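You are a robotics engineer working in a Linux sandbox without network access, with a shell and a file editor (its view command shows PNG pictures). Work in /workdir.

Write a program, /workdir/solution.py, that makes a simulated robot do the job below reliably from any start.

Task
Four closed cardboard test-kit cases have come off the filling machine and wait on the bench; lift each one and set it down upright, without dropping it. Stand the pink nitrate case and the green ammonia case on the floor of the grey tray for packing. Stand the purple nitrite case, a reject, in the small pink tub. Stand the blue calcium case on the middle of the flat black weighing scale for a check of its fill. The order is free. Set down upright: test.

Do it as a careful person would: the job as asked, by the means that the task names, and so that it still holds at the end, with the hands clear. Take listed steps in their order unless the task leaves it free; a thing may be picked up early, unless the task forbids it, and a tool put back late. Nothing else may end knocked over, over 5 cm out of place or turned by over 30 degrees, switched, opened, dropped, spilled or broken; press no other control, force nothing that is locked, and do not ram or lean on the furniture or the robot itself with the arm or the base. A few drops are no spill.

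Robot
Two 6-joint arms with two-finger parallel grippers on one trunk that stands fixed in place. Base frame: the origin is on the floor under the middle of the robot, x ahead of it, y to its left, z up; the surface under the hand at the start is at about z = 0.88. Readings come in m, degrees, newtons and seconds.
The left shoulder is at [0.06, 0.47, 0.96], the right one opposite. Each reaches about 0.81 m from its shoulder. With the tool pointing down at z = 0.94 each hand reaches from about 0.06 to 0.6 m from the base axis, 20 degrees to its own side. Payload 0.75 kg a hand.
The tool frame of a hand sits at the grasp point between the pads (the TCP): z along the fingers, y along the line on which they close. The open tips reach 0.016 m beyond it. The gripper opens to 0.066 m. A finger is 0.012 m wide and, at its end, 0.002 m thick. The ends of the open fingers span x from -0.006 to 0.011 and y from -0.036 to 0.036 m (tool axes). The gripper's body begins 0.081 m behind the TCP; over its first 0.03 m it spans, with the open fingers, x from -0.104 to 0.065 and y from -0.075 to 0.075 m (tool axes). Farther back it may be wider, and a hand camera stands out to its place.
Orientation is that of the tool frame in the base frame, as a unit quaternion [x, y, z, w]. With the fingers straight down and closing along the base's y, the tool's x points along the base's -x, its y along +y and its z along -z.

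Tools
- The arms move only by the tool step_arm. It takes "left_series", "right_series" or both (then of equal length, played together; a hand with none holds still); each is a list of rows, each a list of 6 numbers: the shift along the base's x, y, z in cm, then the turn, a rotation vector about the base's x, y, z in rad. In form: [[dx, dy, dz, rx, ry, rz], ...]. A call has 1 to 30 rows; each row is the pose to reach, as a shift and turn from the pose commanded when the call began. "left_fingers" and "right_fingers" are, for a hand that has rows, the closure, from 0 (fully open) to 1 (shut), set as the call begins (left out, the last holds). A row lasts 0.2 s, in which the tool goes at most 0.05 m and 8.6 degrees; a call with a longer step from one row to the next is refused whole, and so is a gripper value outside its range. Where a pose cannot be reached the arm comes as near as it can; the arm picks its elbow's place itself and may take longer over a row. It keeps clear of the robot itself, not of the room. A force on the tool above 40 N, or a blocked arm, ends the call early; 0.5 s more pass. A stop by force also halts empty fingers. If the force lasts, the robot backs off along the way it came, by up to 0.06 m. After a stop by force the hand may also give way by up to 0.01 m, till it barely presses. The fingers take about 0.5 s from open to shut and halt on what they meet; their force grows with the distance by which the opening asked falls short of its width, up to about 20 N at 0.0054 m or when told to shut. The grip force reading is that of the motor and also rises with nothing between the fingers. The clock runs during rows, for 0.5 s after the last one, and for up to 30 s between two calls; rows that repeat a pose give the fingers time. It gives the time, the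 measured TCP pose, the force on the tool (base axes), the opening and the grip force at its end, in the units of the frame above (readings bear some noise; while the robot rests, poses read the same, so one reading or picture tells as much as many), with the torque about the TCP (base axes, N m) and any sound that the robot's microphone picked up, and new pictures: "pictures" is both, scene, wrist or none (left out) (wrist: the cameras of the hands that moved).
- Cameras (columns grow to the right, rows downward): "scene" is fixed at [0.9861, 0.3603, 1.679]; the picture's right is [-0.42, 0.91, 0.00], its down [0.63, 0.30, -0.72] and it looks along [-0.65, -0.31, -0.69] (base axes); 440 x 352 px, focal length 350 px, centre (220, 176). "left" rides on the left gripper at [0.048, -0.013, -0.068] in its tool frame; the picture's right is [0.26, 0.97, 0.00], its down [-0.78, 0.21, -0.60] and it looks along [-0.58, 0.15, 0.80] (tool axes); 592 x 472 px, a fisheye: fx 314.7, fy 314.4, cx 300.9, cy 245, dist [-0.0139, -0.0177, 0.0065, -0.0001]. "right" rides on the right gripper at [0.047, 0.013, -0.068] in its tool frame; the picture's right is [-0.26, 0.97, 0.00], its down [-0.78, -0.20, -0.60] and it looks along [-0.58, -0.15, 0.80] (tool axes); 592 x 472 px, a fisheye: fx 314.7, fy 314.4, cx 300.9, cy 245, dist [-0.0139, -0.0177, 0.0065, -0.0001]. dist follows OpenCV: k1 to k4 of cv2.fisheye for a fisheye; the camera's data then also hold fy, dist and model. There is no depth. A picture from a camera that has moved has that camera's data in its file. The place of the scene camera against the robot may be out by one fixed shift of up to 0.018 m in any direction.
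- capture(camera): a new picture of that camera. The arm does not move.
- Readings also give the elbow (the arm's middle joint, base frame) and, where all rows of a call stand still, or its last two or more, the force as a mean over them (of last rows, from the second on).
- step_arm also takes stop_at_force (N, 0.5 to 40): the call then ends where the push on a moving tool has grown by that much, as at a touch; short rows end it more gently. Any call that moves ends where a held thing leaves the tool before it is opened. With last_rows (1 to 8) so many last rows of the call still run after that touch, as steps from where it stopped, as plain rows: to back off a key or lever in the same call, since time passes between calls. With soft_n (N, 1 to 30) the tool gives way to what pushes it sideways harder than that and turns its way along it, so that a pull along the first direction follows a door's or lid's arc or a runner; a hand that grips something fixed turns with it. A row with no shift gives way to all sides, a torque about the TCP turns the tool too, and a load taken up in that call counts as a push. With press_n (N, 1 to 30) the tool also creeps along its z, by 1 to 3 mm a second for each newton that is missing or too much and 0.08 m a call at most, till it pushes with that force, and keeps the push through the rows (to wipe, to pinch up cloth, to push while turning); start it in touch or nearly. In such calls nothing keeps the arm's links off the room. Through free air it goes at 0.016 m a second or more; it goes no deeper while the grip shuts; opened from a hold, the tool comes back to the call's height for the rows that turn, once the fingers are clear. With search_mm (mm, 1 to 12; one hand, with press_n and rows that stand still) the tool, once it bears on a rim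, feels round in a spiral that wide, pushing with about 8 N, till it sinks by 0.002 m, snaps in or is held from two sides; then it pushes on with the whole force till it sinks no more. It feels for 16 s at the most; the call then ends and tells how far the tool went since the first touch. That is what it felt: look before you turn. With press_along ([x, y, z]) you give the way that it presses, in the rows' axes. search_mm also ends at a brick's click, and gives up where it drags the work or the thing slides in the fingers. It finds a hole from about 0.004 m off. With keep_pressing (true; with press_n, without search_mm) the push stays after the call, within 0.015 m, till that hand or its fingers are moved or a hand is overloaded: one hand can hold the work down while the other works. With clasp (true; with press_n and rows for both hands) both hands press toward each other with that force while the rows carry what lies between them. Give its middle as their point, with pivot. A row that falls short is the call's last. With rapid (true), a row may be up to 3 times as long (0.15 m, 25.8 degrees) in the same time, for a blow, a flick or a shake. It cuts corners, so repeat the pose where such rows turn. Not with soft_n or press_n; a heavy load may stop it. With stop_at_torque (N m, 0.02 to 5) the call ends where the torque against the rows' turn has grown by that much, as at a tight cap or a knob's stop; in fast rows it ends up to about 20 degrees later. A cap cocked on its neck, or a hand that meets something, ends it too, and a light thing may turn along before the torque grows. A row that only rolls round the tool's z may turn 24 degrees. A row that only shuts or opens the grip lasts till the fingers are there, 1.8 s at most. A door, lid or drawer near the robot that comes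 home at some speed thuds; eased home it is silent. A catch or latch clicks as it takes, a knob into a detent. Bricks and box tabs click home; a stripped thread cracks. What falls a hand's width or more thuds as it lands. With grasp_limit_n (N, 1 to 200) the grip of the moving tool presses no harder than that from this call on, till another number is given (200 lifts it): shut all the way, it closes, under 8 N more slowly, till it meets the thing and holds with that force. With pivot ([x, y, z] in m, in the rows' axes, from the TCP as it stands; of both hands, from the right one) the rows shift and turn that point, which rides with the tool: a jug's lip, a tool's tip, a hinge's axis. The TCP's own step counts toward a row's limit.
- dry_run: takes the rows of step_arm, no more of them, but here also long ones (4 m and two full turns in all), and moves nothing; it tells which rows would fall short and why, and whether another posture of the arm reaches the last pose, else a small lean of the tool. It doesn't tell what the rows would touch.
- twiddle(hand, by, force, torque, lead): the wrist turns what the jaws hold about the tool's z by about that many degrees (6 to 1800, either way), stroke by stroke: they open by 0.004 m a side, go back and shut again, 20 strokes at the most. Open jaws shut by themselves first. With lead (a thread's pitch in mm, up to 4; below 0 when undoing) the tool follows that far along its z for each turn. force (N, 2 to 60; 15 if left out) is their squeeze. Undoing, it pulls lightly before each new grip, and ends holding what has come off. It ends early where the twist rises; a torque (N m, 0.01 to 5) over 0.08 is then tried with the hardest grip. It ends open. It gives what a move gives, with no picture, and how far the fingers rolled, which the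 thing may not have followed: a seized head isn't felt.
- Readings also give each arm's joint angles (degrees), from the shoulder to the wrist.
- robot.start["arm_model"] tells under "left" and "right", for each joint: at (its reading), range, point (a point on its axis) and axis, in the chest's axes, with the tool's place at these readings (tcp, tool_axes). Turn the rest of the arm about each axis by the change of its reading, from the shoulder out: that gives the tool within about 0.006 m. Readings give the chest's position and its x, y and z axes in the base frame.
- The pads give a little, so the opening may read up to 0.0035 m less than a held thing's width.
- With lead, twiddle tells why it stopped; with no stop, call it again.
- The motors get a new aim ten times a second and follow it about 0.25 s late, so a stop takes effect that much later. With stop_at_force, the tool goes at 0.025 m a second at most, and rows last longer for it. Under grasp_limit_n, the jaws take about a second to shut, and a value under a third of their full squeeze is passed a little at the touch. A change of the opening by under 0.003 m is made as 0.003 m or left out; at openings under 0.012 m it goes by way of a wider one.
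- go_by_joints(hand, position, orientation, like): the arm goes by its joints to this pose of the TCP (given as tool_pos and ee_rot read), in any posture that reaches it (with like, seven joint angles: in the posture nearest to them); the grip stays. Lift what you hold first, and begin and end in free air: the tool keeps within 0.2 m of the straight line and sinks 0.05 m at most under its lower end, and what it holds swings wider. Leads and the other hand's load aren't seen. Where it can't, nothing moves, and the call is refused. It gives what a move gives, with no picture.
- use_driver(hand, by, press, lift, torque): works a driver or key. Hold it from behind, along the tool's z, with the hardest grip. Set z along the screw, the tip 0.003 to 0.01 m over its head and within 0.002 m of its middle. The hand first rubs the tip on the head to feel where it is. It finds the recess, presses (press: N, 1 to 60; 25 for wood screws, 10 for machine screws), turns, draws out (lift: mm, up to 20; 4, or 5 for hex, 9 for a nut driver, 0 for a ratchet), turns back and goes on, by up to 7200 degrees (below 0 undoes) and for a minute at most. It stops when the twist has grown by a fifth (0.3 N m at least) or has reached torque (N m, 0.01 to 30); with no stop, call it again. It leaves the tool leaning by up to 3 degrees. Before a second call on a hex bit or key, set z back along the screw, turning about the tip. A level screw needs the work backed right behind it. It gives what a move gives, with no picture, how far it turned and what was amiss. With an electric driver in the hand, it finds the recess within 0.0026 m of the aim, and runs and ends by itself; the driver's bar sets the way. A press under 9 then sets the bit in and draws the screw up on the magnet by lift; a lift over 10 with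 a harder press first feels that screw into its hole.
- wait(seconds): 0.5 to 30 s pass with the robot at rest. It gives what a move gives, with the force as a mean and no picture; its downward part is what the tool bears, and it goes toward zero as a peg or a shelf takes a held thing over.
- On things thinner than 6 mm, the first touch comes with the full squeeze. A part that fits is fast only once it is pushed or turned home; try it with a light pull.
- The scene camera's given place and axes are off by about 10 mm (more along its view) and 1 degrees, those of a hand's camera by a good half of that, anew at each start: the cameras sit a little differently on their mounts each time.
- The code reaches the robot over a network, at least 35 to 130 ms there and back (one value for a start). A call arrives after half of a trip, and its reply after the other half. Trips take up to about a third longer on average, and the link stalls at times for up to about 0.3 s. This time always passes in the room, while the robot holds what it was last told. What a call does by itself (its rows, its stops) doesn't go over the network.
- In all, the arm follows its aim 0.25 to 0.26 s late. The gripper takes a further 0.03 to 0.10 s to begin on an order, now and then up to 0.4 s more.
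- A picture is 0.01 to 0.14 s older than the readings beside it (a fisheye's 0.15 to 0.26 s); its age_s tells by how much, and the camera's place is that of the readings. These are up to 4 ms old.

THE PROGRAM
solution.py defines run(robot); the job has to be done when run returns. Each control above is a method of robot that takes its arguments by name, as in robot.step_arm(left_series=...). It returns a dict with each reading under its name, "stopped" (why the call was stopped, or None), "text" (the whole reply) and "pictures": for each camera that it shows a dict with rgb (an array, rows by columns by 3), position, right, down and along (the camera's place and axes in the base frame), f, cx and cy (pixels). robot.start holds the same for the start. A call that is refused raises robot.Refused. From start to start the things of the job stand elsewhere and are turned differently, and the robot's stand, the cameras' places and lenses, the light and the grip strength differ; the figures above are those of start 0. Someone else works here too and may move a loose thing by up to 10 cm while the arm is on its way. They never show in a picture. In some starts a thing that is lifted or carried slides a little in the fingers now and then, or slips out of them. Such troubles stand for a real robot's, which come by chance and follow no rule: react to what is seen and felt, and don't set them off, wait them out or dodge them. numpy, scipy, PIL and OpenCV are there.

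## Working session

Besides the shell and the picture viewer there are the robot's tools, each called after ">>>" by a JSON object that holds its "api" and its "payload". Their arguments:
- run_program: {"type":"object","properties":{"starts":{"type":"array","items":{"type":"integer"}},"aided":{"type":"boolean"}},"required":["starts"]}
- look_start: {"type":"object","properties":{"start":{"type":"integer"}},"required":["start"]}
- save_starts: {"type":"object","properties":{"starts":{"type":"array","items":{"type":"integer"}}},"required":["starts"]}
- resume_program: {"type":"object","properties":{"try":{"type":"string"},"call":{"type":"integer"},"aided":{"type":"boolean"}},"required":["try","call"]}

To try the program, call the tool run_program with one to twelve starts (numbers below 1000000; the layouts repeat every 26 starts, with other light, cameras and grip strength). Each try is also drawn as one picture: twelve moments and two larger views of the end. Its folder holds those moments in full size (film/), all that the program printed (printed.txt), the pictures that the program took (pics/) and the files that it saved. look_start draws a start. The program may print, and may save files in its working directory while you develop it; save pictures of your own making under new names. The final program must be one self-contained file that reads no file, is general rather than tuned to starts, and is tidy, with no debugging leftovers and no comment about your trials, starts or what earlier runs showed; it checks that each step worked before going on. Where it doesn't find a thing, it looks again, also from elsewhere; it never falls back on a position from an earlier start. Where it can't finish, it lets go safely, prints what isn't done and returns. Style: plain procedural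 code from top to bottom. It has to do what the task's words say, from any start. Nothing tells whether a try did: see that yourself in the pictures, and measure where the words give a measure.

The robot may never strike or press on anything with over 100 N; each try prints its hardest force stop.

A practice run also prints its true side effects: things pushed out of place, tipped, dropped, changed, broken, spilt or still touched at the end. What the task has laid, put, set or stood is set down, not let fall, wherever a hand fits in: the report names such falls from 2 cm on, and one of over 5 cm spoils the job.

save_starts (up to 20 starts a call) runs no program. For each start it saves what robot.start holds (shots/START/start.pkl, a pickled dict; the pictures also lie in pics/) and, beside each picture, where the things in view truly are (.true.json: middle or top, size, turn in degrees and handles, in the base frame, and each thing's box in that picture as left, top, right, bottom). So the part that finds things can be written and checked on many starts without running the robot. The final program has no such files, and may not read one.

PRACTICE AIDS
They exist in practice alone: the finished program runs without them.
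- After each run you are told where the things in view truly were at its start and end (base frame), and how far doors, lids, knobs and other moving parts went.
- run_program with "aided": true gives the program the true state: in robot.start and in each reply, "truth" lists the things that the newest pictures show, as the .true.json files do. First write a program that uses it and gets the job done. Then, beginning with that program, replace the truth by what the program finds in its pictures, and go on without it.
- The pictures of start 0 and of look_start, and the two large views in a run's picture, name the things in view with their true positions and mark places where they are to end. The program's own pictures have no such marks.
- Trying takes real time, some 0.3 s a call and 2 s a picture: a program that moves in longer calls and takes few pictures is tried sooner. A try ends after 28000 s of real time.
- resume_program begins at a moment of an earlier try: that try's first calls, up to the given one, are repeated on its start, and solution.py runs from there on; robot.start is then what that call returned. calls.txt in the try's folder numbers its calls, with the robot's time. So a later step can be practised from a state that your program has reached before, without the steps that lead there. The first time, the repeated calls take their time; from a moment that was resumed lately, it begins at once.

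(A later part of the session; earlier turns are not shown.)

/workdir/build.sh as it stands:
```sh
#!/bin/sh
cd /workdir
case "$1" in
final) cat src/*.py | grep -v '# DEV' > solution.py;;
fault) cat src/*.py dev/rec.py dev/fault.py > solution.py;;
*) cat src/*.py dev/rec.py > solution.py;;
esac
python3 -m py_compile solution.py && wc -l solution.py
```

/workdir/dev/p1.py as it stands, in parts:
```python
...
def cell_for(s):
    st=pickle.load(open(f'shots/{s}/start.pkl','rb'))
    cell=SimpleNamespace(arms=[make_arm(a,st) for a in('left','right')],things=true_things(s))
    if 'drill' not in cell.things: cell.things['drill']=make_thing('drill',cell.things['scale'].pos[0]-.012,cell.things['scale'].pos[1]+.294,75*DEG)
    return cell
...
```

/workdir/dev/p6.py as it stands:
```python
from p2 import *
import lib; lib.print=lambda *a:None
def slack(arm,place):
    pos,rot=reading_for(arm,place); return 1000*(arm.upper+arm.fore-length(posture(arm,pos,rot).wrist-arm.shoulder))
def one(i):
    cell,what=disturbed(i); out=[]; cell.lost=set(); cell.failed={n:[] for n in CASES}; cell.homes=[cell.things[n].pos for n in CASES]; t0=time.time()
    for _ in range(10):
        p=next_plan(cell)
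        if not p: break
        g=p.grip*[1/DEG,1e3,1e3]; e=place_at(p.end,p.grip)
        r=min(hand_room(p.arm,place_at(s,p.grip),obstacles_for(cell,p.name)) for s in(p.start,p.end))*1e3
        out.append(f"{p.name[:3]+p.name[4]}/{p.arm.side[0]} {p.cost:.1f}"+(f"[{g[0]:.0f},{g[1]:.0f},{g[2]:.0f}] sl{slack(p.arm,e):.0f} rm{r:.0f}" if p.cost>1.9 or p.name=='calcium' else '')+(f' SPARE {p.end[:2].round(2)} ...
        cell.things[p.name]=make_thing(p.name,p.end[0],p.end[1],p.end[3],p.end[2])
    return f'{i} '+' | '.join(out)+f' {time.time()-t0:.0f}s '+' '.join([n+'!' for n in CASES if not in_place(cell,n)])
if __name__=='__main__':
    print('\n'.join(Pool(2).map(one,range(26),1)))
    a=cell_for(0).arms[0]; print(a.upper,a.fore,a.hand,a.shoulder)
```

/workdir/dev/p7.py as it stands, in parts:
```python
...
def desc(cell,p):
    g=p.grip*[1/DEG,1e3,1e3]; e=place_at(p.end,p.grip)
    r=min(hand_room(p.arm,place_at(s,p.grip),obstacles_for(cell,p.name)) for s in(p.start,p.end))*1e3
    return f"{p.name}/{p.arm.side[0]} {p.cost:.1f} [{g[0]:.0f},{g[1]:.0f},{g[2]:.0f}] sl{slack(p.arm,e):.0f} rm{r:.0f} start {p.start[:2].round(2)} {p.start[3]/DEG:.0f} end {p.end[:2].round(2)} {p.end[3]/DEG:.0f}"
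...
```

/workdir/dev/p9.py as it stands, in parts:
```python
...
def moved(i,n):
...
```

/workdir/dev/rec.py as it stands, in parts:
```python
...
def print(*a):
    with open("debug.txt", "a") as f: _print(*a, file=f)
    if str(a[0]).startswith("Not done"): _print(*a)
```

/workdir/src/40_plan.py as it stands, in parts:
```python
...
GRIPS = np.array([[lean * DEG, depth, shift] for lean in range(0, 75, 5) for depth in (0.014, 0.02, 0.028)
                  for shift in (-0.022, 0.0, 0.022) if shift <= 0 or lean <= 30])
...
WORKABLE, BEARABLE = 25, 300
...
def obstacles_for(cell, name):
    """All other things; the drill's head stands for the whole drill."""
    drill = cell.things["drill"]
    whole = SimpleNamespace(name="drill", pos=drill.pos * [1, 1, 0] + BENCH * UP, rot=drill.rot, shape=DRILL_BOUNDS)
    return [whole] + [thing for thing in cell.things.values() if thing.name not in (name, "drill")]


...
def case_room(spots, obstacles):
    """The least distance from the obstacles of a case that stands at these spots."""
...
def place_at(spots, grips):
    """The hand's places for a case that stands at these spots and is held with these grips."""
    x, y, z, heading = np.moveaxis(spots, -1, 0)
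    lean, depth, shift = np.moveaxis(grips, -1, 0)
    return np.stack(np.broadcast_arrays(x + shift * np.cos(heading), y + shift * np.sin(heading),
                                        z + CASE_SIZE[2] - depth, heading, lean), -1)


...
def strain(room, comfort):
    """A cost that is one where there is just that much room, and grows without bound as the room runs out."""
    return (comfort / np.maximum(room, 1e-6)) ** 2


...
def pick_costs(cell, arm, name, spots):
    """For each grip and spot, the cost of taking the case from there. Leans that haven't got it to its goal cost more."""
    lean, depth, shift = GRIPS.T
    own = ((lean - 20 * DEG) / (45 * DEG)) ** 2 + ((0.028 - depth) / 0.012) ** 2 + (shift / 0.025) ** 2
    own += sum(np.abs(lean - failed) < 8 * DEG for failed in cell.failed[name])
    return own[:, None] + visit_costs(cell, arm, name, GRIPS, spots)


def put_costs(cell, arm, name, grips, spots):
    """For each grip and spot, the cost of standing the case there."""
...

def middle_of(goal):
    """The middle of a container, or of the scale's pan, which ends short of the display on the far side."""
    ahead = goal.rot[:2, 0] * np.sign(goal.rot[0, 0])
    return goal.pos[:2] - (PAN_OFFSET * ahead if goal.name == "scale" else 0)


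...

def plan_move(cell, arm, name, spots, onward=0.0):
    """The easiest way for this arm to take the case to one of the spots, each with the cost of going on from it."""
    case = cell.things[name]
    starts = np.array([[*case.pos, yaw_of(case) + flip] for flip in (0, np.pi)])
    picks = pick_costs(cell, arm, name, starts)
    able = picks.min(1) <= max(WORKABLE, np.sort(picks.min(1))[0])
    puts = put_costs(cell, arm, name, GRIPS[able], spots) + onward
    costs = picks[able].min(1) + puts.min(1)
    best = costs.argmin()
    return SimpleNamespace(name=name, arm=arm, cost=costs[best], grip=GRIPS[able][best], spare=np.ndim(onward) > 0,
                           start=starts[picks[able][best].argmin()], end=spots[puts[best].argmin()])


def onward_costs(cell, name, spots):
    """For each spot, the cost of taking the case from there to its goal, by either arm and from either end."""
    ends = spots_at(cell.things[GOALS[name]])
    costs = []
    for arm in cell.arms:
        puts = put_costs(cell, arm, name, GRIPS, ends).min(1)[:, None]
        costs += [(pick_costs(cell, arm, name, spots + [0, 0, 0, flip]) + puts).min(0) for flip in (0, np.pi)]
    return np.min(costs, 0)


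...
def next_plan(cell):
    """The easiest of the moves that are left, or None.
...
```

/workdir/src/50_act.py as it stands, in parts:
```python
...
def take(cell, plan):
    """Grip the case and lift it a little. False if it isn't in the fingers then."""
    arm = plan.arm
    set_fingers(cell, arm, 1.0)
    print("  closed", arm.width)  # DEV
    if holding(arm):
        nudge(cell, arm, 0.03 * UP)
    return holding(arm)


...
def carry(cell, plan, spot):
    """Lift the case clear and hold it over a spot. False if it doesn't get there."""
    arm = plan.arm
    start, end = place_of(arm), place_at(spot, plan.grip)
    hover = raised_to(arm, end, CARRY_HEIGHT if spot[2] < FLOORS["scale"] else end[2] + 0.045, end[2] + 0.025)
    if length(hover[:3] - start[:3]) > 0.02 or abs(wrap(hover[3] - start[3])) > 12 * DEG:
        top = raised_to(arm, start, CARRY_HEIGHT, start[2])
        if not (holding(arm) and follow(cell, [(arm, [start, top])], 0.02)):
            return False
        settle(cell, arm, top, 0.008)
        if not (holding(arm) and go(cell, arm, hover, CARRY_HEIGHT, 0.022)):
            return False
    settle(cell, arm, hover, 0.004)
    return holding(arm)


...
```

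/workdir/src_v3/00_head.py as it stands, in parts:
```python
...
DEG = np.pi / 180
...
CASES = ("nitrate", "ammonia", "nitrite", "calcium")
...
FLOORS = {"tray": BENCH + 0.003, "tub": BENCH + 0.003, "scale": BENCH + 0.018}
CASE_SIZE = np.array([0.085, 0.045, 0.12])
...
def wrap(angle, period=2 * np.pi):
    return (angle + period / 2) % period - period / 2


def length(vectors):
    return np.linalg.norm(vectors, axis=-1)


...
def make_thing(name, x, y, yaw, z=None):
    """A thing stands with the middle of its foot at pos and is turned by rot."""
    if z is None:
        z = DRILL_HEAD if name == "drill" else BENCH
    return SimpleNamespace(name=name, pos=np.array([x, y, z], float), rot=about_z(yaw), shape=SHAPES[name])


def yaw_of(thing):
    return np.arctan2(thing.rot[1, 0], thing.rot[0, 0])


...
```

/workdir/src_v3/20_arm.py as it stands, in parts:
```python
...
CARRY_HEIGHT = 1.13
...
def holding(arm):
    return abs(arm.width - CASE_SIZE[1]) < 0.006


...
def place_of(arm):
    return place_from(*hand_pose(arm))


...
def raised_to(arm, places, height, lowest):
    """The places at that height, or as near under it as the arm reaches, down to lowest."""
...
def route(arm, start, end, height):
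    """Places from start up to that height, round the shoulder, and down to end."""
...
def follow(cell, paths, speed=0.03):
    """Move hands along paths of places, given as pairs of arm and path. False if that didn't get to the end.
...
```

```bash
cd /workdir; cat > dev/p10.py <<'EOF'
from p9 import *
from p7 import desc
def detail(cell,p):
    a,b=place_at(p.start,p.grip),place_at(p.end,p.grip); obs=obstacles_for(cell,p.name)
    top=raised_to(p.arm,a,CARRY_HEIGHT,a[2]); hover=raised_to(p.arm,b,CARRY_HEIGHT if p.end[2]<FLOORS['scale'] else b[2]+.045,b[2]+.025)
    R=route(p.arm,top,hover,CARRY_HEIGHT); R=np.vstack(np.linspace(R[:-1],R[1:],4,axis=1))
    spots=R[:,:4]-np.c_[p.grip[2]*np.cos(R[:,3]),p.grip[2]*np.sin(R[:,3]),0*R[:,0]+.12-p.grip[1],0*R[:,0]]
    rooms={o.name:case_room(spots,[o]) for o in obs if o.name!='scale'}
    n=min(rooms,key=lambda k:rooms[k].min()); k=rooms[n].argmin()
    return f'{n} {1e3*rooms[n][k]:.0f} at {spots[k].round(3)}', rooms[n][k]
def chain(cell,verbose):
    cell.lost=set(); cell.failed={n:[] for n in CASES}; out=[]
    for _ in range(8):
        p=next_plan(cell)
        if not p: break
        d,r=detail(cell,p)
        if verbose or r<0.03: out.append('   '+desc(cell,p)+' :: '+d)
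        cell.things[p.name]=make_thing(p.name,p.end[0],p.end[1],p.end[3],p.end[2])
    return out
def plain(i):
    cell=cell_for(i); cell.homes=[cell.things[k].pos for k in CASES]
    o=chain(cell,False); return '\n'.join([str(i)]+o) if o else None
if __name__=='__main__':
    cell,w=moved(62,'calcium'); print(w,' '.join(f"{n}:{t.pos[:2].round(3)}/{yaw_of(t)/DEG:.0f}" for n,t in cell.things.items())); print('\n'.join(chain(cell,True)))
    print('\n'.join(r for r in Pool(2).map(plain,range(26),1) if r))
EOF
python3 dev/p10.py
```

```text
calcium [ 0.44 -0.2 ]->[ 0.38 -0.26] nitrate:[ 0.324 -0.333]/-34 ammonia:[0.306 0.239]/90 nitrite:[0.302 0.427]/-16 calcium:[ 0.379 -0.259]/-160 scale:[0.64 0.  ]/180 tray:[0.4 0. ]/90 tub:[0.441 0.27 ]/91 drill:[0.628 0.294]/75
   nitrite/l 0.6 [20,28,0] sl151 rm30 start [0.3  0.43] -16 end [0.44 0.27] 271 :: ammonia 76 at [ 0.392  0.346  1.038 -1.031]
   ammonia/l 0.7 [25,28,0] sl81 rm29 start [0.31 0.24] 270 end [0.4  0.06] 360 :: tray 58 at [ 0.334  0.196  1.038 -1.168]
   nitrate/r 2.0 [25,28,-22] sl91 rm17 start [ 0.32 -0.33] 146 end [ 0.4  -0.06] 360 :: calcium 38 at [ 0.34  -0.305  1.038  2.287]
   calcium/r 1.6 [65,28,0] sl32 rm30 start [ 0.38 -0.26] 20 end [0.62 0.  ] 420 :: tray -1 at [ 0.479 -0.167  0.943  0.614]
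```

```bash
cd /workdir; python3 - <<'EOF'
p='src/40_plan.py'; s=open(p).read()
old=s[s.index('def plan_move(cell, arm, name, spots, onward=0.0):'):s.index('def onward_costs(cell, name, spots):')]
new='''def plan_move(cell, arm, name, spots, onward=0.0):
    """The easiest way for this arm to take the case to one of the spots, each with the cost of going on from it."""
    case = cell.things[name]
    starts = np.array([[*case.pos, yaw_of(case) + flip] for flip in (0, np.pi)])
    picks = pick_costs(cell, arm, name, starts)
    able = picks.min(1) <= max(WORKABLE, picks.min())
    puts = put_costs(cell, arm, name, GRIPS[able], spots) + onward
    plans = [SimpleNamespace(name=name, arm=arm, cost=pick.min() + put.min(), grip=grip, spare=np.ndim(onward) > 0,
                             start=starts[pick.argmin()], end=spots[put.argmin()])
             for grip, pick, put in zip(GRIPS[able], picks[able], puts)]
    plans = sorted(plans, key=lambda plan: plan.cost)[:12]
    for plan in plans:
        plan.cost += carry_cost(cell, plan)
    return min(plans, key=lambda plan: plan.cost)


'''
s=s.replace(old,new)
s=s.replace('''def middle_of(goal):''','''def carry_ends(arm, start, spot, grip):
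    """The places to which the hand lifts a case from its start, and at which it holds it over the spot."""
    end = place_at(spot, grip)
    height = CARRY_HEIGHT if spot[2] < FLOORS["scale"] else end[2] + 0.045
    return raised_to(arm, start, CARRY_HEIGHT, start[2]), raised_to(arm, end, height, end[2] + 0.025)


def carry_cost(cell, plan):
    """The cost of passing the other things, as the arm can't hold a case high everywhere."""
    _, depth, shift = plan.grip
    top, hover = carry_ends(plan.arm, place_at(plan.start, plan.grip), plan.end, plan.grip)
    x, y, z, heading, _ = route(plan.arm, top, hover, CARRY_HEIGHT).T
    spots = np.c_[x - shift * np.cos(heading), y - shift * np.sin(heading), z + depth - CASE_SIZE[2], heading]
    return strain(case_room(spots, obstacles_for(cell, plan.name)).min(), 0.012)


def middle_of(goal):''')
open(p,'w').write(s)
p='src/50_act.py'; s=open(p).read()
old=s[s.index('    arm = plan.arm\n    start, end = place_of(arm), place_at(spot, plan.grip)'):s.index('        if not (holding(arm) and follow(cell, [(arm, [start, top])], 0.02)):')]
new='''    arm, start = plan.arm, place_of(plan.arm)
    top, hover = carry_ends(arm, start, spot, plan.grip)
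    if length(hover[:3] - start[:3]) > 0.02 or abs(wrap(hover[3] - start[3])) > 12 * DEG:
'''
s=s.replace(old,new); open(p,'w').write(s)
EOF
./build.sh; sed -n '/^def carry(/,/^def lower/p' src/50_act.py; python3 dev/p10.py; python3 dev/p6.py
```

```text
1439 solution.py
def carry(cell, plan, spot):
    """Lift the case clear and hold it over a spot. False if it doesn't get there."""
    arm, start = plan.arm, place_of(plan.arm)
    top, hover = carry_ends(arm, start, spot, plan.grip)
    if length(hover[:3] - start[:3]) > 0.02 or abs(wrap(hover[3] - start[3])) > 12 * DEG:
        if not (holding(arm) and follow(cell, [(arm, [start, top])], 0.02)):
            return False
        settle(cell, arm, top, 0.008)
        if not (holding(arm) and go(cell, arm, hover, CARRY_HEIGHT, 0.022)):
            return False
    settle(cell, arm, hover, 0.004)
    return holding(arm)


def lower(cell, plan, down_to):
calcium [ 0.44 -0.2 ]->[ 0.38 -0.26] nitrate:[ 0.324 -0.333]/-34 ammonia:[0.306 0.239]/90 nitrite:[0.302 0.427]/-16 calcium:[ 0.379 -0.259]/-160 scale:[0.64 0.  ]/180 tray:[0.4 0. ]/90 tub:[0.441 0.27 ]/91 drill:[0.628 0.294]/75
   nitrite/l 0.7 [20,28,0] sl151 rm30 start [0.3  0.43] -16 end [0.44 0.27] 271 :: ammonia 76 at [ 0.392  0.346  1.038 -1.031]
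   ammonia/l 0.7 [25,28,0] sl81 rm29 start [0.31 0.24] 270 end [0.4  0.06] 360 :: tray 58 at [ 0.334  0.196  1.038 -1.168]
   nitrate/r 2.1 [25,28,-22] sl91 rm17 start [ 0.32 -0.33] 146 end [ 0.4  -0.06] 360 :: calcium 38 at [ 0.34  -0.305  1.038  2.287]
   calcium/r 1.7 [60,28,0] sl21 rm38 start [ 0.38 -0.26] 20 end [0.62 0.  ] 420 :: tray 58 at [ 0.459 -0.186  1.038  0.56 ]

0 cali/r 1.0[55,28,0] sl20 rm39 | nita/r 0.5 | ammn/l 0.6 | niti/l 0.7 3s 
1 ammn/l 0.6 | niti/l 0.7 | nita/r 1.1 | cali/r 1.4[60,28,0] sl20 rm38 11s 
2 nita/r 0.5 | cali/r 0.9[55,28,0] sl20 rm83 | ammn/l 0.6 | niti/l 0.7 2s 
3 nita/r 0.6 | cali/r 1.6[40,28,-22] sl24 rm45 | ammn/l 0.8 | niti/l 1.1 2s 
4 ammn/l 0.5 | niti/l 0.7 | nita/r 1.7 | cali/r 5.0[45,28,0] sl359 rm21 SPARE [ 0.29 -0.3 ] | cali/r 2.7[65,28,0] sl12 rm17 15s 
5 cali/r 2.2[45,20,0] sl17 rm15 | nita/r 0.5 | niti/l 0.8 | ammn/l 0.8 2s 
6 nita/r 0.5 | cali/r 1.8[40,28,-22] sl24 rm29 | niti/l 0.7 | ammn/l 1.4 6s 
7 cali/r 1.5[40,28,-22] sl23 rm37 | nita/r 0.5 | niti/l 0.7 | ammn/l 0.8 3s 
8 nita/r 0.5 | cali/r 1.4[60,28,0] sl17 rm51 | niti/l 0.9 | ammn/l 1.4 5s 
9 nita/r 0.6 | cali/r 1.7[65,28,0] sl31 rm36 | niti/l 0.8 | ammn/l 0.6 5s 
10 nita/r 0.6 | niti/l 0.7 | ammn/l 0.7 | cali/r 2.8[50,20,-22] sl21 rm18 2s 
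11 cali/r 1.3[55,28,0] sl17 rm35 | nita/r 0.5 | niti/l 0.7 | ammn/l 1.0 3s 
12 cali/r 1.3[55,28,0] sl17 rm35 | nita/r 0.5 | ammn/l 0.6 | niti/l 0.7 3s 
13 nita/r 0.6 | cali/r 1.4[60,28,0] sl20 rm38 | ammn/l 0.8 | niti/l 0.7 5s 
14 cali/r 2.3[55,28,-22] sl27 rm20 | nita/r 0.4 | niti/l 0.7 | ammn/l 1.1 3s 
15 cali/r 0.6[40,28,0] sl29 rm38 | nita/r 0.5 | niti/l 0.7 | ammn/l 1.3 3s 
16 cali/r 1.4[55,28,0] sl18 rm33 | nita/r 0.5 | ammn/l 0.7 | niti/l 0.7 2s 
17 nita/r 0.5 | niti/l 0.8 | cali/r 3.3[15,28,0] sl254 rm23 SPARE [ 0.37 -0.4 ] | cali/r 1.4[60,28,0] sl16 rm35 | ammn/l 1.4 11s 
18 nita/r 0.5 | cali/r 2.4[20,28,0] sl174 rm139 SPARE [ 0.46 -0.34] | cali/r 0.9[55,28,0] sl20 rm62 | ammn/l 0.6 | niti/l 0.7 10s 
19 cali/r 2.4[55,20,0] sl18 rm18 | nita/r 0.5 | ammn/l 0.7 | niti/l 0.7 2s 
20 cali/r 1.7[40,28,-22] sl23 rm34 | nita/r 0.5 | niti/l 0.7 | ammn/l 0.8 2s 
21 nita/r 0.7 | cali/r 2.0[65,28,0] sl12 rm38 | ammn/l 1.9 | niti/l 0.7 5s 
22 niti/l 0.8 | ammn/l 0.8 | nita/r 1.8 | cali/r 1.5[60,28,0] sl20 rm38 12s 
23 cali/r 0.8[50,28,0] sl30 rm40 | nita/r 0.5 | niti/l 0.7 | ammn/l 0.8 2s 
24 cali/r 1.7[50,28,-22] sl23 rm30 | niti/l 0.7 | ammn/l 0.8 | nita/r 2.9[20,28,-22] sl149 rm11 3s 
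25 nita/r 0.4 | cali/r 2.5[20,28,0] sl129 rm159 SPARE [ 0.51 -0.36] | cali/r 1.0[55,28,0] sl21 rm36 | ammn/l 0.6 | niti/l 0.7 8s 
0.3058458108263051 0.30001863275470075 0.19971204270148557 [0.06 0.47 0.96]
```

```bash
cd /workdir; sed -i 's/able = picks.min(1) <= max(WORKABLE, picks.min())/able = picks.min(1) <= max(WORKABLE, np.nanmin(picks.min(1)))/' src/40_plan.py; ./build.sh; (for n in tray tub nitrate; do echo == $n; python3 dev/p9.py $n 26 78; done) 2>&1 | sed 's/np.float64//g'
```

```text
1439 solution.py
== tray

== tub

== nitrate
```

```bash
cd /workdir; cat dev/fault.py; ./build.sh fault; ls -d runs/023_*
```

```text
# ---- development fault injection
F = SimpleNamespace(rng=None, todo=None, now=None, loads=0, clear=0.02)
KINDS = ["case", "case_late", "goal_carry", "goal_low", "slip_low", "slip_lift", "slide", "slide", "drill"]
def stale(cell, name):
    """Make the map as if the thing had stood elsewhere and has just been moved to where it is."""
    t = cell.things[name]
    riders = [c for c in CASES if name in FLOORS and beside(t, cell.things[c].pos)[0] < 0]
    for _ in range(500):
        a, d = F.rng.uniform(0, 6.3), F.rng.uniform(0.02, 0.1)
        shift = np.array([d * np.cos(a), d * np.sin(a), 0])
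        g = make_thing(name, *(t.pos + shift)[:2], yaw_of(t) + F.rng.uniform(-.3, .3) * (not riders), t.pos[2])
        rim = np.c_[rim_of(g.shape), np.zeros(len(rim_of(g.shape)))]
        rim = np.linspace(rim, np.roll(rim, -1, 0), 5).reshape(-1, 3) @ g.rot.T + g.pos
        if rim[:, 0].min() > 0.22 and (name != "scale" or shift[0] < 0.01) and all(beside(o, rim)[0].min() > 0.015 for o in obstacles_for(cell, name) if o.name not in riders):
            break
    else:
        print("  FAULT none for", name); return
    for n, new in [(name, g)] + [(c, make_thing(c, *(cell.things[c].pos + shift)[:2], yaw_of(cell.things[c]), cell.things[c].pos[2])) for c in riders]:
        old = cell.things[n]
        du = project(cell.scene, new.pos + 0.05 * UP) - project(cell.scene, old.pos + 0.05 * UP)
        moved = cv2.warpAffine(cell.memory, np.array([[1, 0, du[0]], [0, 1, du[1]]]), cell.memory.shape[1::-1], flags=cv2.INTER_NEAREST)
        mask = cv2.dilate(silhouette(cell.scene, new), np.ones((9, 9))) > 0
        cell.memory[silhouette(cell.scene, old) > 0] = np.sqrt(WOOD)
        cell.memory[mask] = moved[mask]
        cell.things[n] = new
    print("  FAULT stale", name, np.round(shift, 3), "true", np.round(t.pos, 3), riders)
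def drop(cell, arm):
    print("  FAULT slip at", np.round(place_of(arm), 3))
    step(cell, **{arm.side + "_series": [[0.0] * 6] * 3, arm.side + "_fingers": 0.2})
    nudge(cell, arm, F.clear * UP)
    set_fingers(cell, arm, 1.0)
_next_plan, _check_load, _take, _lower = next_plan, check_load, take, lower
def next_plan(cell):
    if F.rng is None:
        F.rng = np.random.default_rng(int(cell.robot.start["pictures"]["scene"]["rgb"].sum()))
        F.todo = dict(zip(CASES, F.rng.permutation(KINDS)))
    plan = _next_plan(cell)
    if plan is None:
        return None
    F.now, F.loads = F.todo.pop(plan.name, None), 0
    F.name = plan.name
    print("  FAULT kind", F.now)
    if F.now == "drill":
        t = cell.things["drill"]; cell.memory[cv2.dilate(silhouette(cell.scene, t), np.ones((9, 9))) > 0] = np.sqrt(WOOD)
        cell.things["drill"] = make_thing("drill", t.pos[0] + 0.03, t.pos[1] + 0.05, yaw_of(t)); print("  FAULT drill", t.pos)
    if F.now in ("case", "goal_before", "other"):
        name = {"case": plan.name, "goal_before": GOALS[plan.name]}.get(F.now) or F.rng.choice([n for n in (*CASES, *FLOORS) if n != plan.name and n != GOALS[plan.name]])
        stale(cell, str(name))
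        again = _next_plan(cell)
        plan = again or plan
    return plan
_review = review
def review(cell, views, held=None):
    ok = _review(cell, views, held)
    if ok and F.now == "case_late" and F.name:
        stale(cell, F.name); F.now = None
    return ok
def take(cell, plan):
    ok = _take(cell, plan)
    if ok and F.now == "slip_low":
        F.now = None
        drop(cell, plan.arm)
        return holding(plan.arm)
    return ok
def check_load(cell, plan):
    ok = _check_load(cell, plan)
    F.loads += 1
    arm = plan.arm
    if ok and F.now == "goal_carry" and F.loads == 1:
        stale(cell, GOALS[plan.name])
    if ok and F.now == "goal_low" and F.loads == 2:
        stale(cell, GOALS[plan.name])
    if ok and F.now == "slip_lift" and F.loads == 1:
        F.now = None
        nudge(cell, arm, 0.025 * UP)
        drop(cell, arm)
    if ok and F.now == "slide" and F.loads == 1:
        print("  FAULT slide")
        here = place_of(arm)
        settle(cell, arm, place_at(plan.start, plan.grip) + [0, 0, 0.002, 0, 0])
        set_fingers(cell, arm, 0.1)
        settle(cell, arm, place_at(plan.start, plan.grip) + [0, 0, F.rng.uniform(0.005, 0.014), 0, F.rng.uniform(-15, 15) * DEG])
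        set_fingers(cell, arm, 1.0)
        nudge(cell, arm, 0.03 * UP)
    if ok and F.now == "slip_set" and F.loads == 3:
        F.now = None
        drop(cell, arm)
    return ok
1529 solution.py
runs/023_start229
runs/023_start230
runs/023_start231
runs/023_start232
runs/023_start233
runs/023_start234
```

>>> {"api": "run_program", "payload": {"starts": [264,251,252,259,229,232]}}

```text
start 264: the program ran to its end; ended at 416 s after 214 calls; force stops 0; side effects: none; picture: runs/027_start264/film.png
truly, at the start (base frame, m): nitrate test kit middle [0.292, -0.301, 0.94], turned 11.0 degrees; grey tray top [0.365, 0.05, 0.883], turned -1.0 degrees; ammonia test kit middle [0.276, 0.301, 0.94], turned -69.0 degrees; nitrite test kit middle [0.377, 0.473, 0.94], turned 144.0 degrees; pink tub top [0.442, 0.298, 0.883], turned 178.0 degrees; calcium test kit middle [0.488, -0.165, 0.94], turned -48.0 degrees; bench scale pan top [0.622, 0.05, 0.898], turned 90.0 degrees; grey tray middle [0.365, 0.05, 0.93], turned -1.0 degrees; pink tub middle [0.442, 0.298, 0.92], turned 178.0 degrees; drill driver direction switch middle [0.622, 0.338, 1.044], slid to -0.005 (shut -0.005, open 0.005); drill driver middle [0.628, 0.344, 1.02], turned -15.0 degrees; pencil middle [0.532, -0.12, 0.884], turned 97.0 degrees; drill driver trigger middle [0.634, 0.364, 1.033], slid to -0.0 (shut 0.0, open 0.008); assembly bench second drawer middle [0.445, 0.295, 0.768], slid to 0.0 (shut 0.0, open 0.34); drill driver chuck middle [0.652, 0.432, 1.08], turned to 0.0 degrees (shut 0.0, open 360.0); drill battery middle [0.633, 0.362, 0.905], turned -15.0 degrees
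truly, at the end (base frame, m): nitrate test kit middle [0.428, 0.034, 0.944], turned 69.0 degrees; grey tray top [0.365, 0.05, 0.883], turned -1.0 degrees; ammonia test kit middle [0.31, 0.05, 0.944], turned -91.0 degrees; nitrite test kit middle [0.448, 0.3, 0.944], turned 179.0 degrees; calcium test kit middle [0.619, 0.048, 0.958], turned 60.0 degrees; bench scale pan top [0.622, 0.05, 0.898], turned 90.0 degrees; pink tub middle [0.444, 0.297, 0.92], turned 178.0 degrees; drill driver direction switch middle [0.622, 0.338, 1.044], slid to -0.005 (shut -0.005, open 0.005); drill driver middle [0.628, 0.344, 1.02], turned -15.0 degrees; drill driver trigger middle [0.634, 0.364, 1.033], slid to -0.0 (shut 0.0, open 0.008); drill driver chuck middle [0.652, 0.432, 1.08], turned to 0.0 degrees (shut 0.0, open 360.0); grey tray middle [0.365, 0.05, 0.93], turned -1.0 degrees
truly, parts that move: drill driver direction switch slides from -5 (shut) to 5 (open) mm: -5 at the start, -5 to -5 on the way, -5 at the end; drill driver trigger slides from 0 (shut) to 8 (open) mm: -0 at the start, -0 to -0 on the way, -0 at the end; assembly bench second drawer slides from 0 (shut) to 340 (open) mm: 0 at the start, 0 to 0 on the way, 0 at the end; drill driver chuck turns from 0 (shut) to 360 (open) degrees: 0 at the start, 0 to 0 on the way, 0 at the end; assembly bench third drawer slides from 0 (shut) to 340 (open) mm: 0 at the start, 0 to 0 on the way, 0 at the end; bench scale tare button slides from 0 (shut) to 2 (open) mm: -0 at the start, -0 to -0 on the way, -0 at the end; drill driver battery release button slides from 0 (shut) to 4 (open) mm: -0 at the start, -0 to -0 on the way, -0 at the end; butt hinge leaf turns from 0 (shut) to 175 (open) degrees: -0 at the start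, -0 to -0 on the way, -0 at the end

start 251: the program ran to its end; ended at 551 s after 261 calls; force stops 0; side effects: none; picture: runs/027_start251/film.png
truly, at the start (base frame, m): nitrate test kit middle [0.369, -0.401, 0.94], turned -55.0 degrees; grey tray top [0.444, -0.087, 0.883], turned -86.0 degrees; ammonia test kit middle [0.352, 0.179, 0.94], turned -64.0 degrees; nitrite test kit middle [0.351, 0.421, 0.94], turned 165.0 degrees; pink tub top [0.516, 0.249, 0.883], turned -104.0 degrees; calcium test kit middle [0.509, -0.301, 0.94], turned -18.0 degrees; bench scale pan top [0.672, -0.05, 0.898], turned 90.0 degrees; grey tray middle [0.444, -0.087, 0.93], turned -86.0 degrees; pink tub middle [0.516, 0.249, 0.92], turned -104.0 degrees; pencil middle [0.58, -0.22, 0.884], turned 95.0 degrees; assembly bench second drawer middle [0.495, 0.195, 0.768], slid to 0.0 (shut 0.0, open 0.34); drill driver direction switch middle [0.671, 0.238, 1.044], slid to -0.005 (shut -0.005, open 0.005); drill driver middle [0.678, 0.244, 1.02], turned -15.0 degrees; assembly bench third drawer middle [0.495, -0.295, 0.768], slid to 0.0 (shut 0.0, open 0.34); drill driver trigger middle [0.684, 0.265, 1.033], slid to -0.0 (shut 0.0, open 0.008)
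truly, at the end (base frame, m): nitrate test kit middle [0.447, -0.148, 0.944], turned 3.0 degrees; ammonia test kit middle [0.439, -0.033, 0.944], turned -36.0 degrees; nitrite test kit middle [0.519, 0.247, 0.944], turned 77.0 degrees; pink tub top [0.517, 0.248, 0.883], turned -104.0 degrees; calcium test kit middle [0.671, -0.05, 0.958], turned 49.0 degrees; bench scale pan top [0.672, -0.05, 0.898], turned 90.0 degrees; pink tub middle [0.517, 0.248, 0.92], turned -104.0 degrees
truly, parts that move: assembly bench second drawer slides from 0 (shut) to 340 (open) mm: 0 at the start, 0 to 0 on the way, 0 at the end; drill driver direction switch slides from -5 (shut) to 5 (open) mm: -5 at the start, -5 to -5 on the way, -5 at the end; assembly bench third drawer slides from 0 (shut) to 340 (open) mm: 0 at the start, 0 to 0 on the way, 0 at the end; drill driver trigger slides from 0 (shut) to 8 (open) mm: -0 at the start, -0 to -0 on the way, -0 at the end; drill driver chuck turns from 0 (shut) to 360 (open) degrees: 0 at the start, 0 to 0 on the way, 0 at the end; assembly bench fourth drawer slides from 0 (shut) to 340 (open) mm: 0 at the start, 0 to 0 on the way, 0 at the end; spare ball valve handle turns from 0 (shut) to 90 (open) degrees: 0 at the start, 0 to 0 on the way, 0 at the end; bench scale tare button slides from 0 (shut) to 2 (open) mm: -0 at the start, -0 to -0 on the way, -0 at the end

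start 252: the program ran to its end; ended at 511 s after 251 calls; force stops 0; side effects: none; picture: runs/027_start252/film.png
truly, at the start (base frame, m): nitrate test kit middle [0.318, -0.296, 0.94], turned -131.0 degrees; grey tray top [0.359, -0.004, 0.883], turned -89.0 degrees; ammonia test kit middle [0.298, 0.206, 0.94], turned 133.0 degrees; nitrite test kit middle [0.319, 0.406, 0.94], turned 98.0 degrees; pink tub top [0.463, 0.276, 0.883], turned -175.0 degrees; calcium test kit middle [0.455, -0.343, 0.94], turned 15.0 degrees; bench scale pan top [0.622, 0.0, 0.898], turned 90.0 degrees; grey tray middle [0.359, -0.004, 0.93], turned -89.0 degrees; pink tub middle [0.463, 0.276, 0.92], turned -175.0 degrees; pencil middle [0.53, -0.17, 0.884], turned 95.0 degrees; assembly bench second drawer middle [0.445, 0.245, 0.768], slid to 0.0 (shut 0.0, open 0.34); drill driver direction switch middle [0.622, 0.288, 1.044], slid to -0.005 (shut -0.005, open 0.005); assembly bench third drawer middle [0.445, -0.245, 0.768], slid to 0.0 (shut 0.0, open 0.34); drill driver middle [0.628, 0.294, 1.02], turned -15.0 degrees; drill driver trigger middle [0.634, 0.314, 1.033], slid to -0.0 (shut 0.0, open 0.008); bench scale middle [0.64, 0.0, 0.889], turned 90.0 degrees
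truly, at the end (base frame, m): nitrate test kit middle [0.361, -0.065, 0.944], turned -180.0 degrees; grey tray top [0.359, -0.004, 0.883], turned -89.0 degrees; ammonia test kit middle [0.361, 0.053, 0.944], turned -180.0 degrees; nitrite test kit middle [0.466, 0.275, 0.944], turned -175.0 degrees; calcium test kit middle [0.621, -0.005, 0.958], turned 40.0 degrees; pink tub middle [0.465, 0.275, 0.92], turned -176.0 degrees; drill driver direction switch middle [0.622, 0.288, 1.044], slid to -0.005 (shut -0.005, open 0.005); drill driver middle [0.628, 0.294, 1.02], turned -15.0 degrees; drill driver chuck middle [0.652, 0.382, 1.08], turned to 0.0 degrees (shut 0.0, open 360.0); drill driver trigger middle [0.634, 0.314, 1.033], slid to -0.0 (shut 0.0, open 0.008)
truly, parts that move: assembly bench second drawer slides from 0 (shut) to 340 (open) mm: 0 at the start, 0 to 0 on the way, 0 at the end; drill driver direction switch slides from -5 (shut) to 5 (open) mm: -5 at the start, -5 to -5 on the way, -5 at the end; assembly bench third drawer slides from 0 (shut) to 340 (open) mm: 0 at the start, 0 to 0 on the way, 0 at the end; drill driver trigger slides from 0 (shut) to 8 (open) mm: -0 at the start, -0 to -0 on the way, -0 at the end; drill driver chuck turns from 0 (shut) to 360 (open) degrees: 0 at the start, 0 to 0 on the way, 0 at the end; spare ball valve handle turns from 0 (shut) to 90 (open) degrees: 0 at the start, 0 to 0 on the way, 0 at the end; drill driver battery release button slides from 0 (shut) to 4 (open) mm: -0 at the start, -0 to -0 on the way, -0 at the end; bench scale tare button slides from 0 (shut) to 2 (open) mm: -0 at the start, -0 to -0 on the way, -0 at the end

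start 259: the program ran to its end; ended at 481 s after 249 calls; force stops 0; side effects: none; picture: runs/027_start259/film.png
truly, at the start (base frame, m): nitrate test kit middle [0.327, -0.358, 0.94], turned -150.0 degrees; grey tray top [0.37, -0.009, 0.883], turned 105.0 degrees; ammonia test kit middle [0.309, 0.234, 0.94], turned 89.0 degrees; nitrite test kit middle [0.293, 0.434, 0.94], turned -52.0 degrees; pink tub top [0.458, 0.339, 0.883], turned 3.0 degrees; calcium test kit middle [0.508, -0.355, 0.94], turned -165.0 degrees; bench scale pan top [0.622, 0.0, 0.898], turned 90.0 degrees; grey tray middle [0.37, -0.009, 0.93], turned 105.0 degrees; pencil middle [0.53, -0.17, 0.884], turned 95.0 degrees; pink tub middle [0.458, 0.339, 0.92], turned 3.0 degrees; assembly bench second drawer middle [0.445, 0.245, 0.768], slid to 0.0 (shut 0.0, open 0.34); drill driver direction switch middle [0.622, 0.288, 1.044], slid to -0.005 (shut -0.005, open 0.005); assembly bench third drawer middle [0.445, -0.245, 0.768], slid to 0.0 (shut 0.0, open 0.34); drill driver middle [0.628, 0.294, 1.02], turned -15.0 degrees; bench scale middle [0.64, 0.0, 0.889], turned 90.0 degrees; drill driver trigger middle [0.634, 0.314, 1.033], slid to -0.0 (shut 0.0, open 0.008)
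truly, at the end (base frame, m): nitrate test kit middle [0.386, -0.069, 0.944], turned -165.0 degrees; ammonia test kit middle [0.356, 0.048, 0.944], turned -166.0 degrees; nitrite test kit middle [0.461, 0.339, 0.944], turned 3.0 degrees; pink tub top [0.46, 0.339, 0.883], turned 3.0 degrees; calcium test kit middle [0.621, 0.002, 0.958], turned -140.0 degrees; bench scale pan top [0.622, 0.0, 0.898], turned 90.0 degrees; pink tub middle [0.46, 0.339, 0.92], turned 3.0 degrees; drill driver direction switch middle [0.622, 0.288, 1.044], slid to -0.005 (shut -0.005, open 0.005); drill driver chuck middle [0.652, 0.382, 1.08], turned to 0.0 degrees (shut 0.0, open 360.0); drill driver middle [0.628, 0.294, 1.02], turned -15.0 degrees; drill driver trigger middle [0.634, 0.314, 1.033], slid to -0.0 (shut 0.0, open 0.008)
truly, parts that move: assembly bench second drawer slides from 0 (shut) to 340 (open) mm: 0 at the start, 0 to 0 on the way, 0 at the end; drill driver direction switch slides from -5 (shut) to 5 (open) mm: -5 at the start, -5 to -5 on the way, -5 at the end; assembly bench third drawer slides from 0 (shut) to 340 (open) mm: 0 at the start, 0 to 0 on the way, 0 at the end; drill driver trigger slides from 0 (shut) to 8 (open) mm: -0 at the start, -0 to -0 on the way, -0 at the end; drill driver chuck turns from 0 (shut) to 360 (open) degrees: 0 at the start, 0 to 0 on the way, 0 at the end; drill driver battery release button slides from 0 (shut) to 4 (open) mm: -0 at the start, -0 to -0 on the way, -0 at the end; assembly bench fourth drawer slides from 0 (shut) to 340 (open) mm: 0 at the start, 0 to 0 on the way, 0 at the end; spare ball valve handle turns from 0 (shut) to 90 (open) degrees: 0 at the start, 0 to 0 on the way, 0 at the end

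start 229: the program ran to its end; ended at 466 s after 238 calls; force stops 1, the hardest at 40 N; side effects: none; picture: runs/027_start229/film.png
truly, at the start (base frame, m): nitrate test kit middle [0.361, -0.262, 0.94], turned 99.0 degrees; grey tray top [0.381, 0.033, 0.883], turned 85.0 degrees; ammonia test kit middle [0.287, 0.293, 0.94], turned -28.0 degrees; nitrite test kit middle [0.286, 0.382, 0.94], turned 170.0 degrees; pink tub top [0.425, 0.337, 0.883], turned -95.0 degrees; calcium test kit middle [0.494, -0.305, 0.94], turned 164.0 degrees; bench scale pan top [0.622, 0.05, 0.898], turned 90.0 degrees; grey tray middle [0.381, 0.033, 0.93], turned 85.0 degrees; pink tub middle [0.425, 0.337, 0.92], turned -95.0 degrees; pencil middle [0.53, -0.12, 0.884], turned 95.0 degrees; drill driver direction switch middle [0.621, 0.338, 1.044], slid to -0.005 (shut -0.005, open 0.005); drill driver middle [0.628, 0.344, 1.02], turned -15.0 degrees; assembly bench third drawer middle [0.445, -0.195, 0.768], slid to 0.0 (shut 0.0, open 0.34); drill driver trigger middle [0.634, 0.365, 1.033], slid to -0.0 (shut 0.0, open 0.008); assembly bench second drawer middle [0.445, 0.295, 0.768], slid to 0.0 (shut 0.0, open 0.34); bench scale middle [0.64, 0.05, 0.889], turned 90.0 degrees
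truly, at the end (base frame, m): nitrate test kit middle [0.377, -0.022, 0.944], turned -156.0 degrees; ammonia test kit middle [0.387, 0.108, 0.944], turned -5.0 degrees; nitrite test kit middle [0.427, 0.339, 0.944], turned 86.0 degrees; pink tub top [0.425, 0.335, 0.883], turned -95.0 degrees; calcium test kit middle [0.62, 0.047, 0.958], turned -130.0 degrees; pink tub middle [0.425, 0.335, 0.92], turned -95.0 degrees; drill driver direction switch middle [0.621, 0.338, 1.044], slid to -0.005 (shut -0.005, open 0.005); drill driver middle [0.628, 0.344, 1.02], turned -15.0 degrees; drill driver trigger middle [0.634, 0.365, 1.033], slid to -0.0 (shut 0.0, open 0.008); drill driver chuck middle [0.652, 0.432, 1.08], turned to 0.0 degrees (shut 0.0, open 360.0)
truly, parts that move: drill driver direction switch slides from -5 (shut) to 5 (open) mm: -5 at the start, -5 to -5 on the way, -5 at the end; assembly bench third drawer slides from 0 (shut) to 340 (open) mm: 0 at the start, 0 to 0 on the way, 0 at the end; drill driver trigger slides from 0 (shut) to 8 (open) mm: -0 at the start, -0 to -0 on the way, -0 at the end; assembly bench second drawer slides from 0 (shut) to 340 (open) mm: 0 at the start, 0 to 0 on the way, 0 at the end; drill driver chuck turns from 0 (shut) to 360 (open) degrees: 0 at the start, 0 to 0 on the way, 0 at the end; bench scale tare button slides from 0 (shut) to 2 (open) mm: -0 at the start, -0 to -0 on the way, -0 at the end; spare ball valve handle turns from 0 (shut) to 90 (open) degrees: 0 at the start, 0 to 0 on the way, 0 at the end; assembly bench fourth drawer slides from 0 (shut) to 340 (open) mm: 0 at the start, 0 to 0 on the way, 0 at the end

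start 232: the program ran to its end; ended at 465 s after 245 calls; force stops 1, the hardest at 40 N; side effects: none; picture: runs/027_start232/film.png
truly, at the start (base frame, m): nitrate test kit middle [0.368, -0.274, 0.94], turned -177.0 degrees; grey tray top [0.367, -0.074, 0.883], turned -95.0 degrees; ammonia test kit middle [0.299, 0.18, 0.94], turned 150.0 degrees; nitrite test kit middle [0.378, 0.452, 0.94], turned 166.0 degrees; pink tub top [0.464, 0.263, 0.883], turned -2.0 degrees; calcium test kit middle [0.46, -0.303, 0.94], turned 94.0 degrees; bench scale pan top [0.622, 0.0, 0.898], turned 90.0 degrees; grey tray middle [0.367, -0.074, 0.93], turned -95.0 degrees; pink tub middle [0.464, 0.263, 0.92], turned -2.0 degrees; pencil middle [0.53, -0.17, 0.884], turned 95.0 degrees; assembly bench second drawer middle [0.445, 0.245, 0.768], slid to 0.0 (shut 0.0, open 0.34); drill driver direction switch middle [0.622, 0.288, 1.044], slid to -0.005 (shut -0.005, open 0.005); drill driver middle [0.628, 0.294, 1.02], turned -15.0 degrees; drill driver trigger middle [0.634, 0.314, 1.033], slid to -0.0 (shut 0.0, open 0.008); assembly bench third drawer middle [0.445, -0.245, 0.768], slid to 0.0 (shut 0.0, open 0.34); bench scale middle [0.64, 0.0, 0.889], turned 90.0 degrees
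truly, at the end (base frame, m): nitrate test kit middle [0.36, -0.134, 0.944], turned 175.0 degrees; ammonia test kit middle [0.374, -0.02, 0.944], turned 156.0 degrees; nitrite test kit middle [0.466, 0.261, 0.944], turned 177.0 degrees; pink tub top [0.468, 0.262, 0.883], turned -2.0 degrees; calcium test kit middle [0.621, 0.0, 0.958], turned 40.0 degrees; bench scale pan top [0.622, 0.0, 0.898], turned 90.0 degrees; pink tub middle [0.468, 0.262, 0.92], turned -2.0 degrees; drill driver direction switch middle [0.622, 0.288, 1.044], slid to -0.005 (shut -0.005, open 0.005); grey tray middle [0.368, -0.074, 0.93], turned -95.0 degrees; drill driver chuck middle [0.652, 0.382, 1.08], turned to 0.0 degrees (shut 0.0, open 360.0); drill driver middle [0.628, 0.294, 1.02], turned -15.0 degrees; drill driver trigger middle [0.634, 0.314, 1.033], slid to -0.0 (shut 0.0, open 0.008)
truly, parts that move: assembly bench second drawer slides from 0 (shut) to 340 (open) mm: 0 at the start, 0 to 0 on the way, 0 at the end; drill driver direction switch slides from -5 (shut) to 5 (open) mm: -5 at the start, -5 to -5 on the way, -5 at the end; drill driver trigger slides from 0 (shut) to 8 (open) mm: -0 at the start, -0 to -0 on the way, -0 at the end; assembly bench third drawer slides from 0 (shut) to 340 (open) mm: 0 at the start, 0 to 0 on the way, 0 at the end; drill driver chuck turns from 0 (shut) to 360 (open) degrees: 0 at the start, 0 to 0 on the way, 0 at the end; assembly bench fourth drawer slides from 0 (shut) to 340 (open) mm: 0 at the start, 0 to 0 on the way, 0 at the end; hot glue gun trigger slides from 0 (shut) to 12 (open) mm: -0 at the start, -0 to -0 on the way, -0 at the end; bench scale tare button slides from 0 (shut) to 2 (open) mm: -0 at the start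, -0 to -0 on the way, -0 at the end
```

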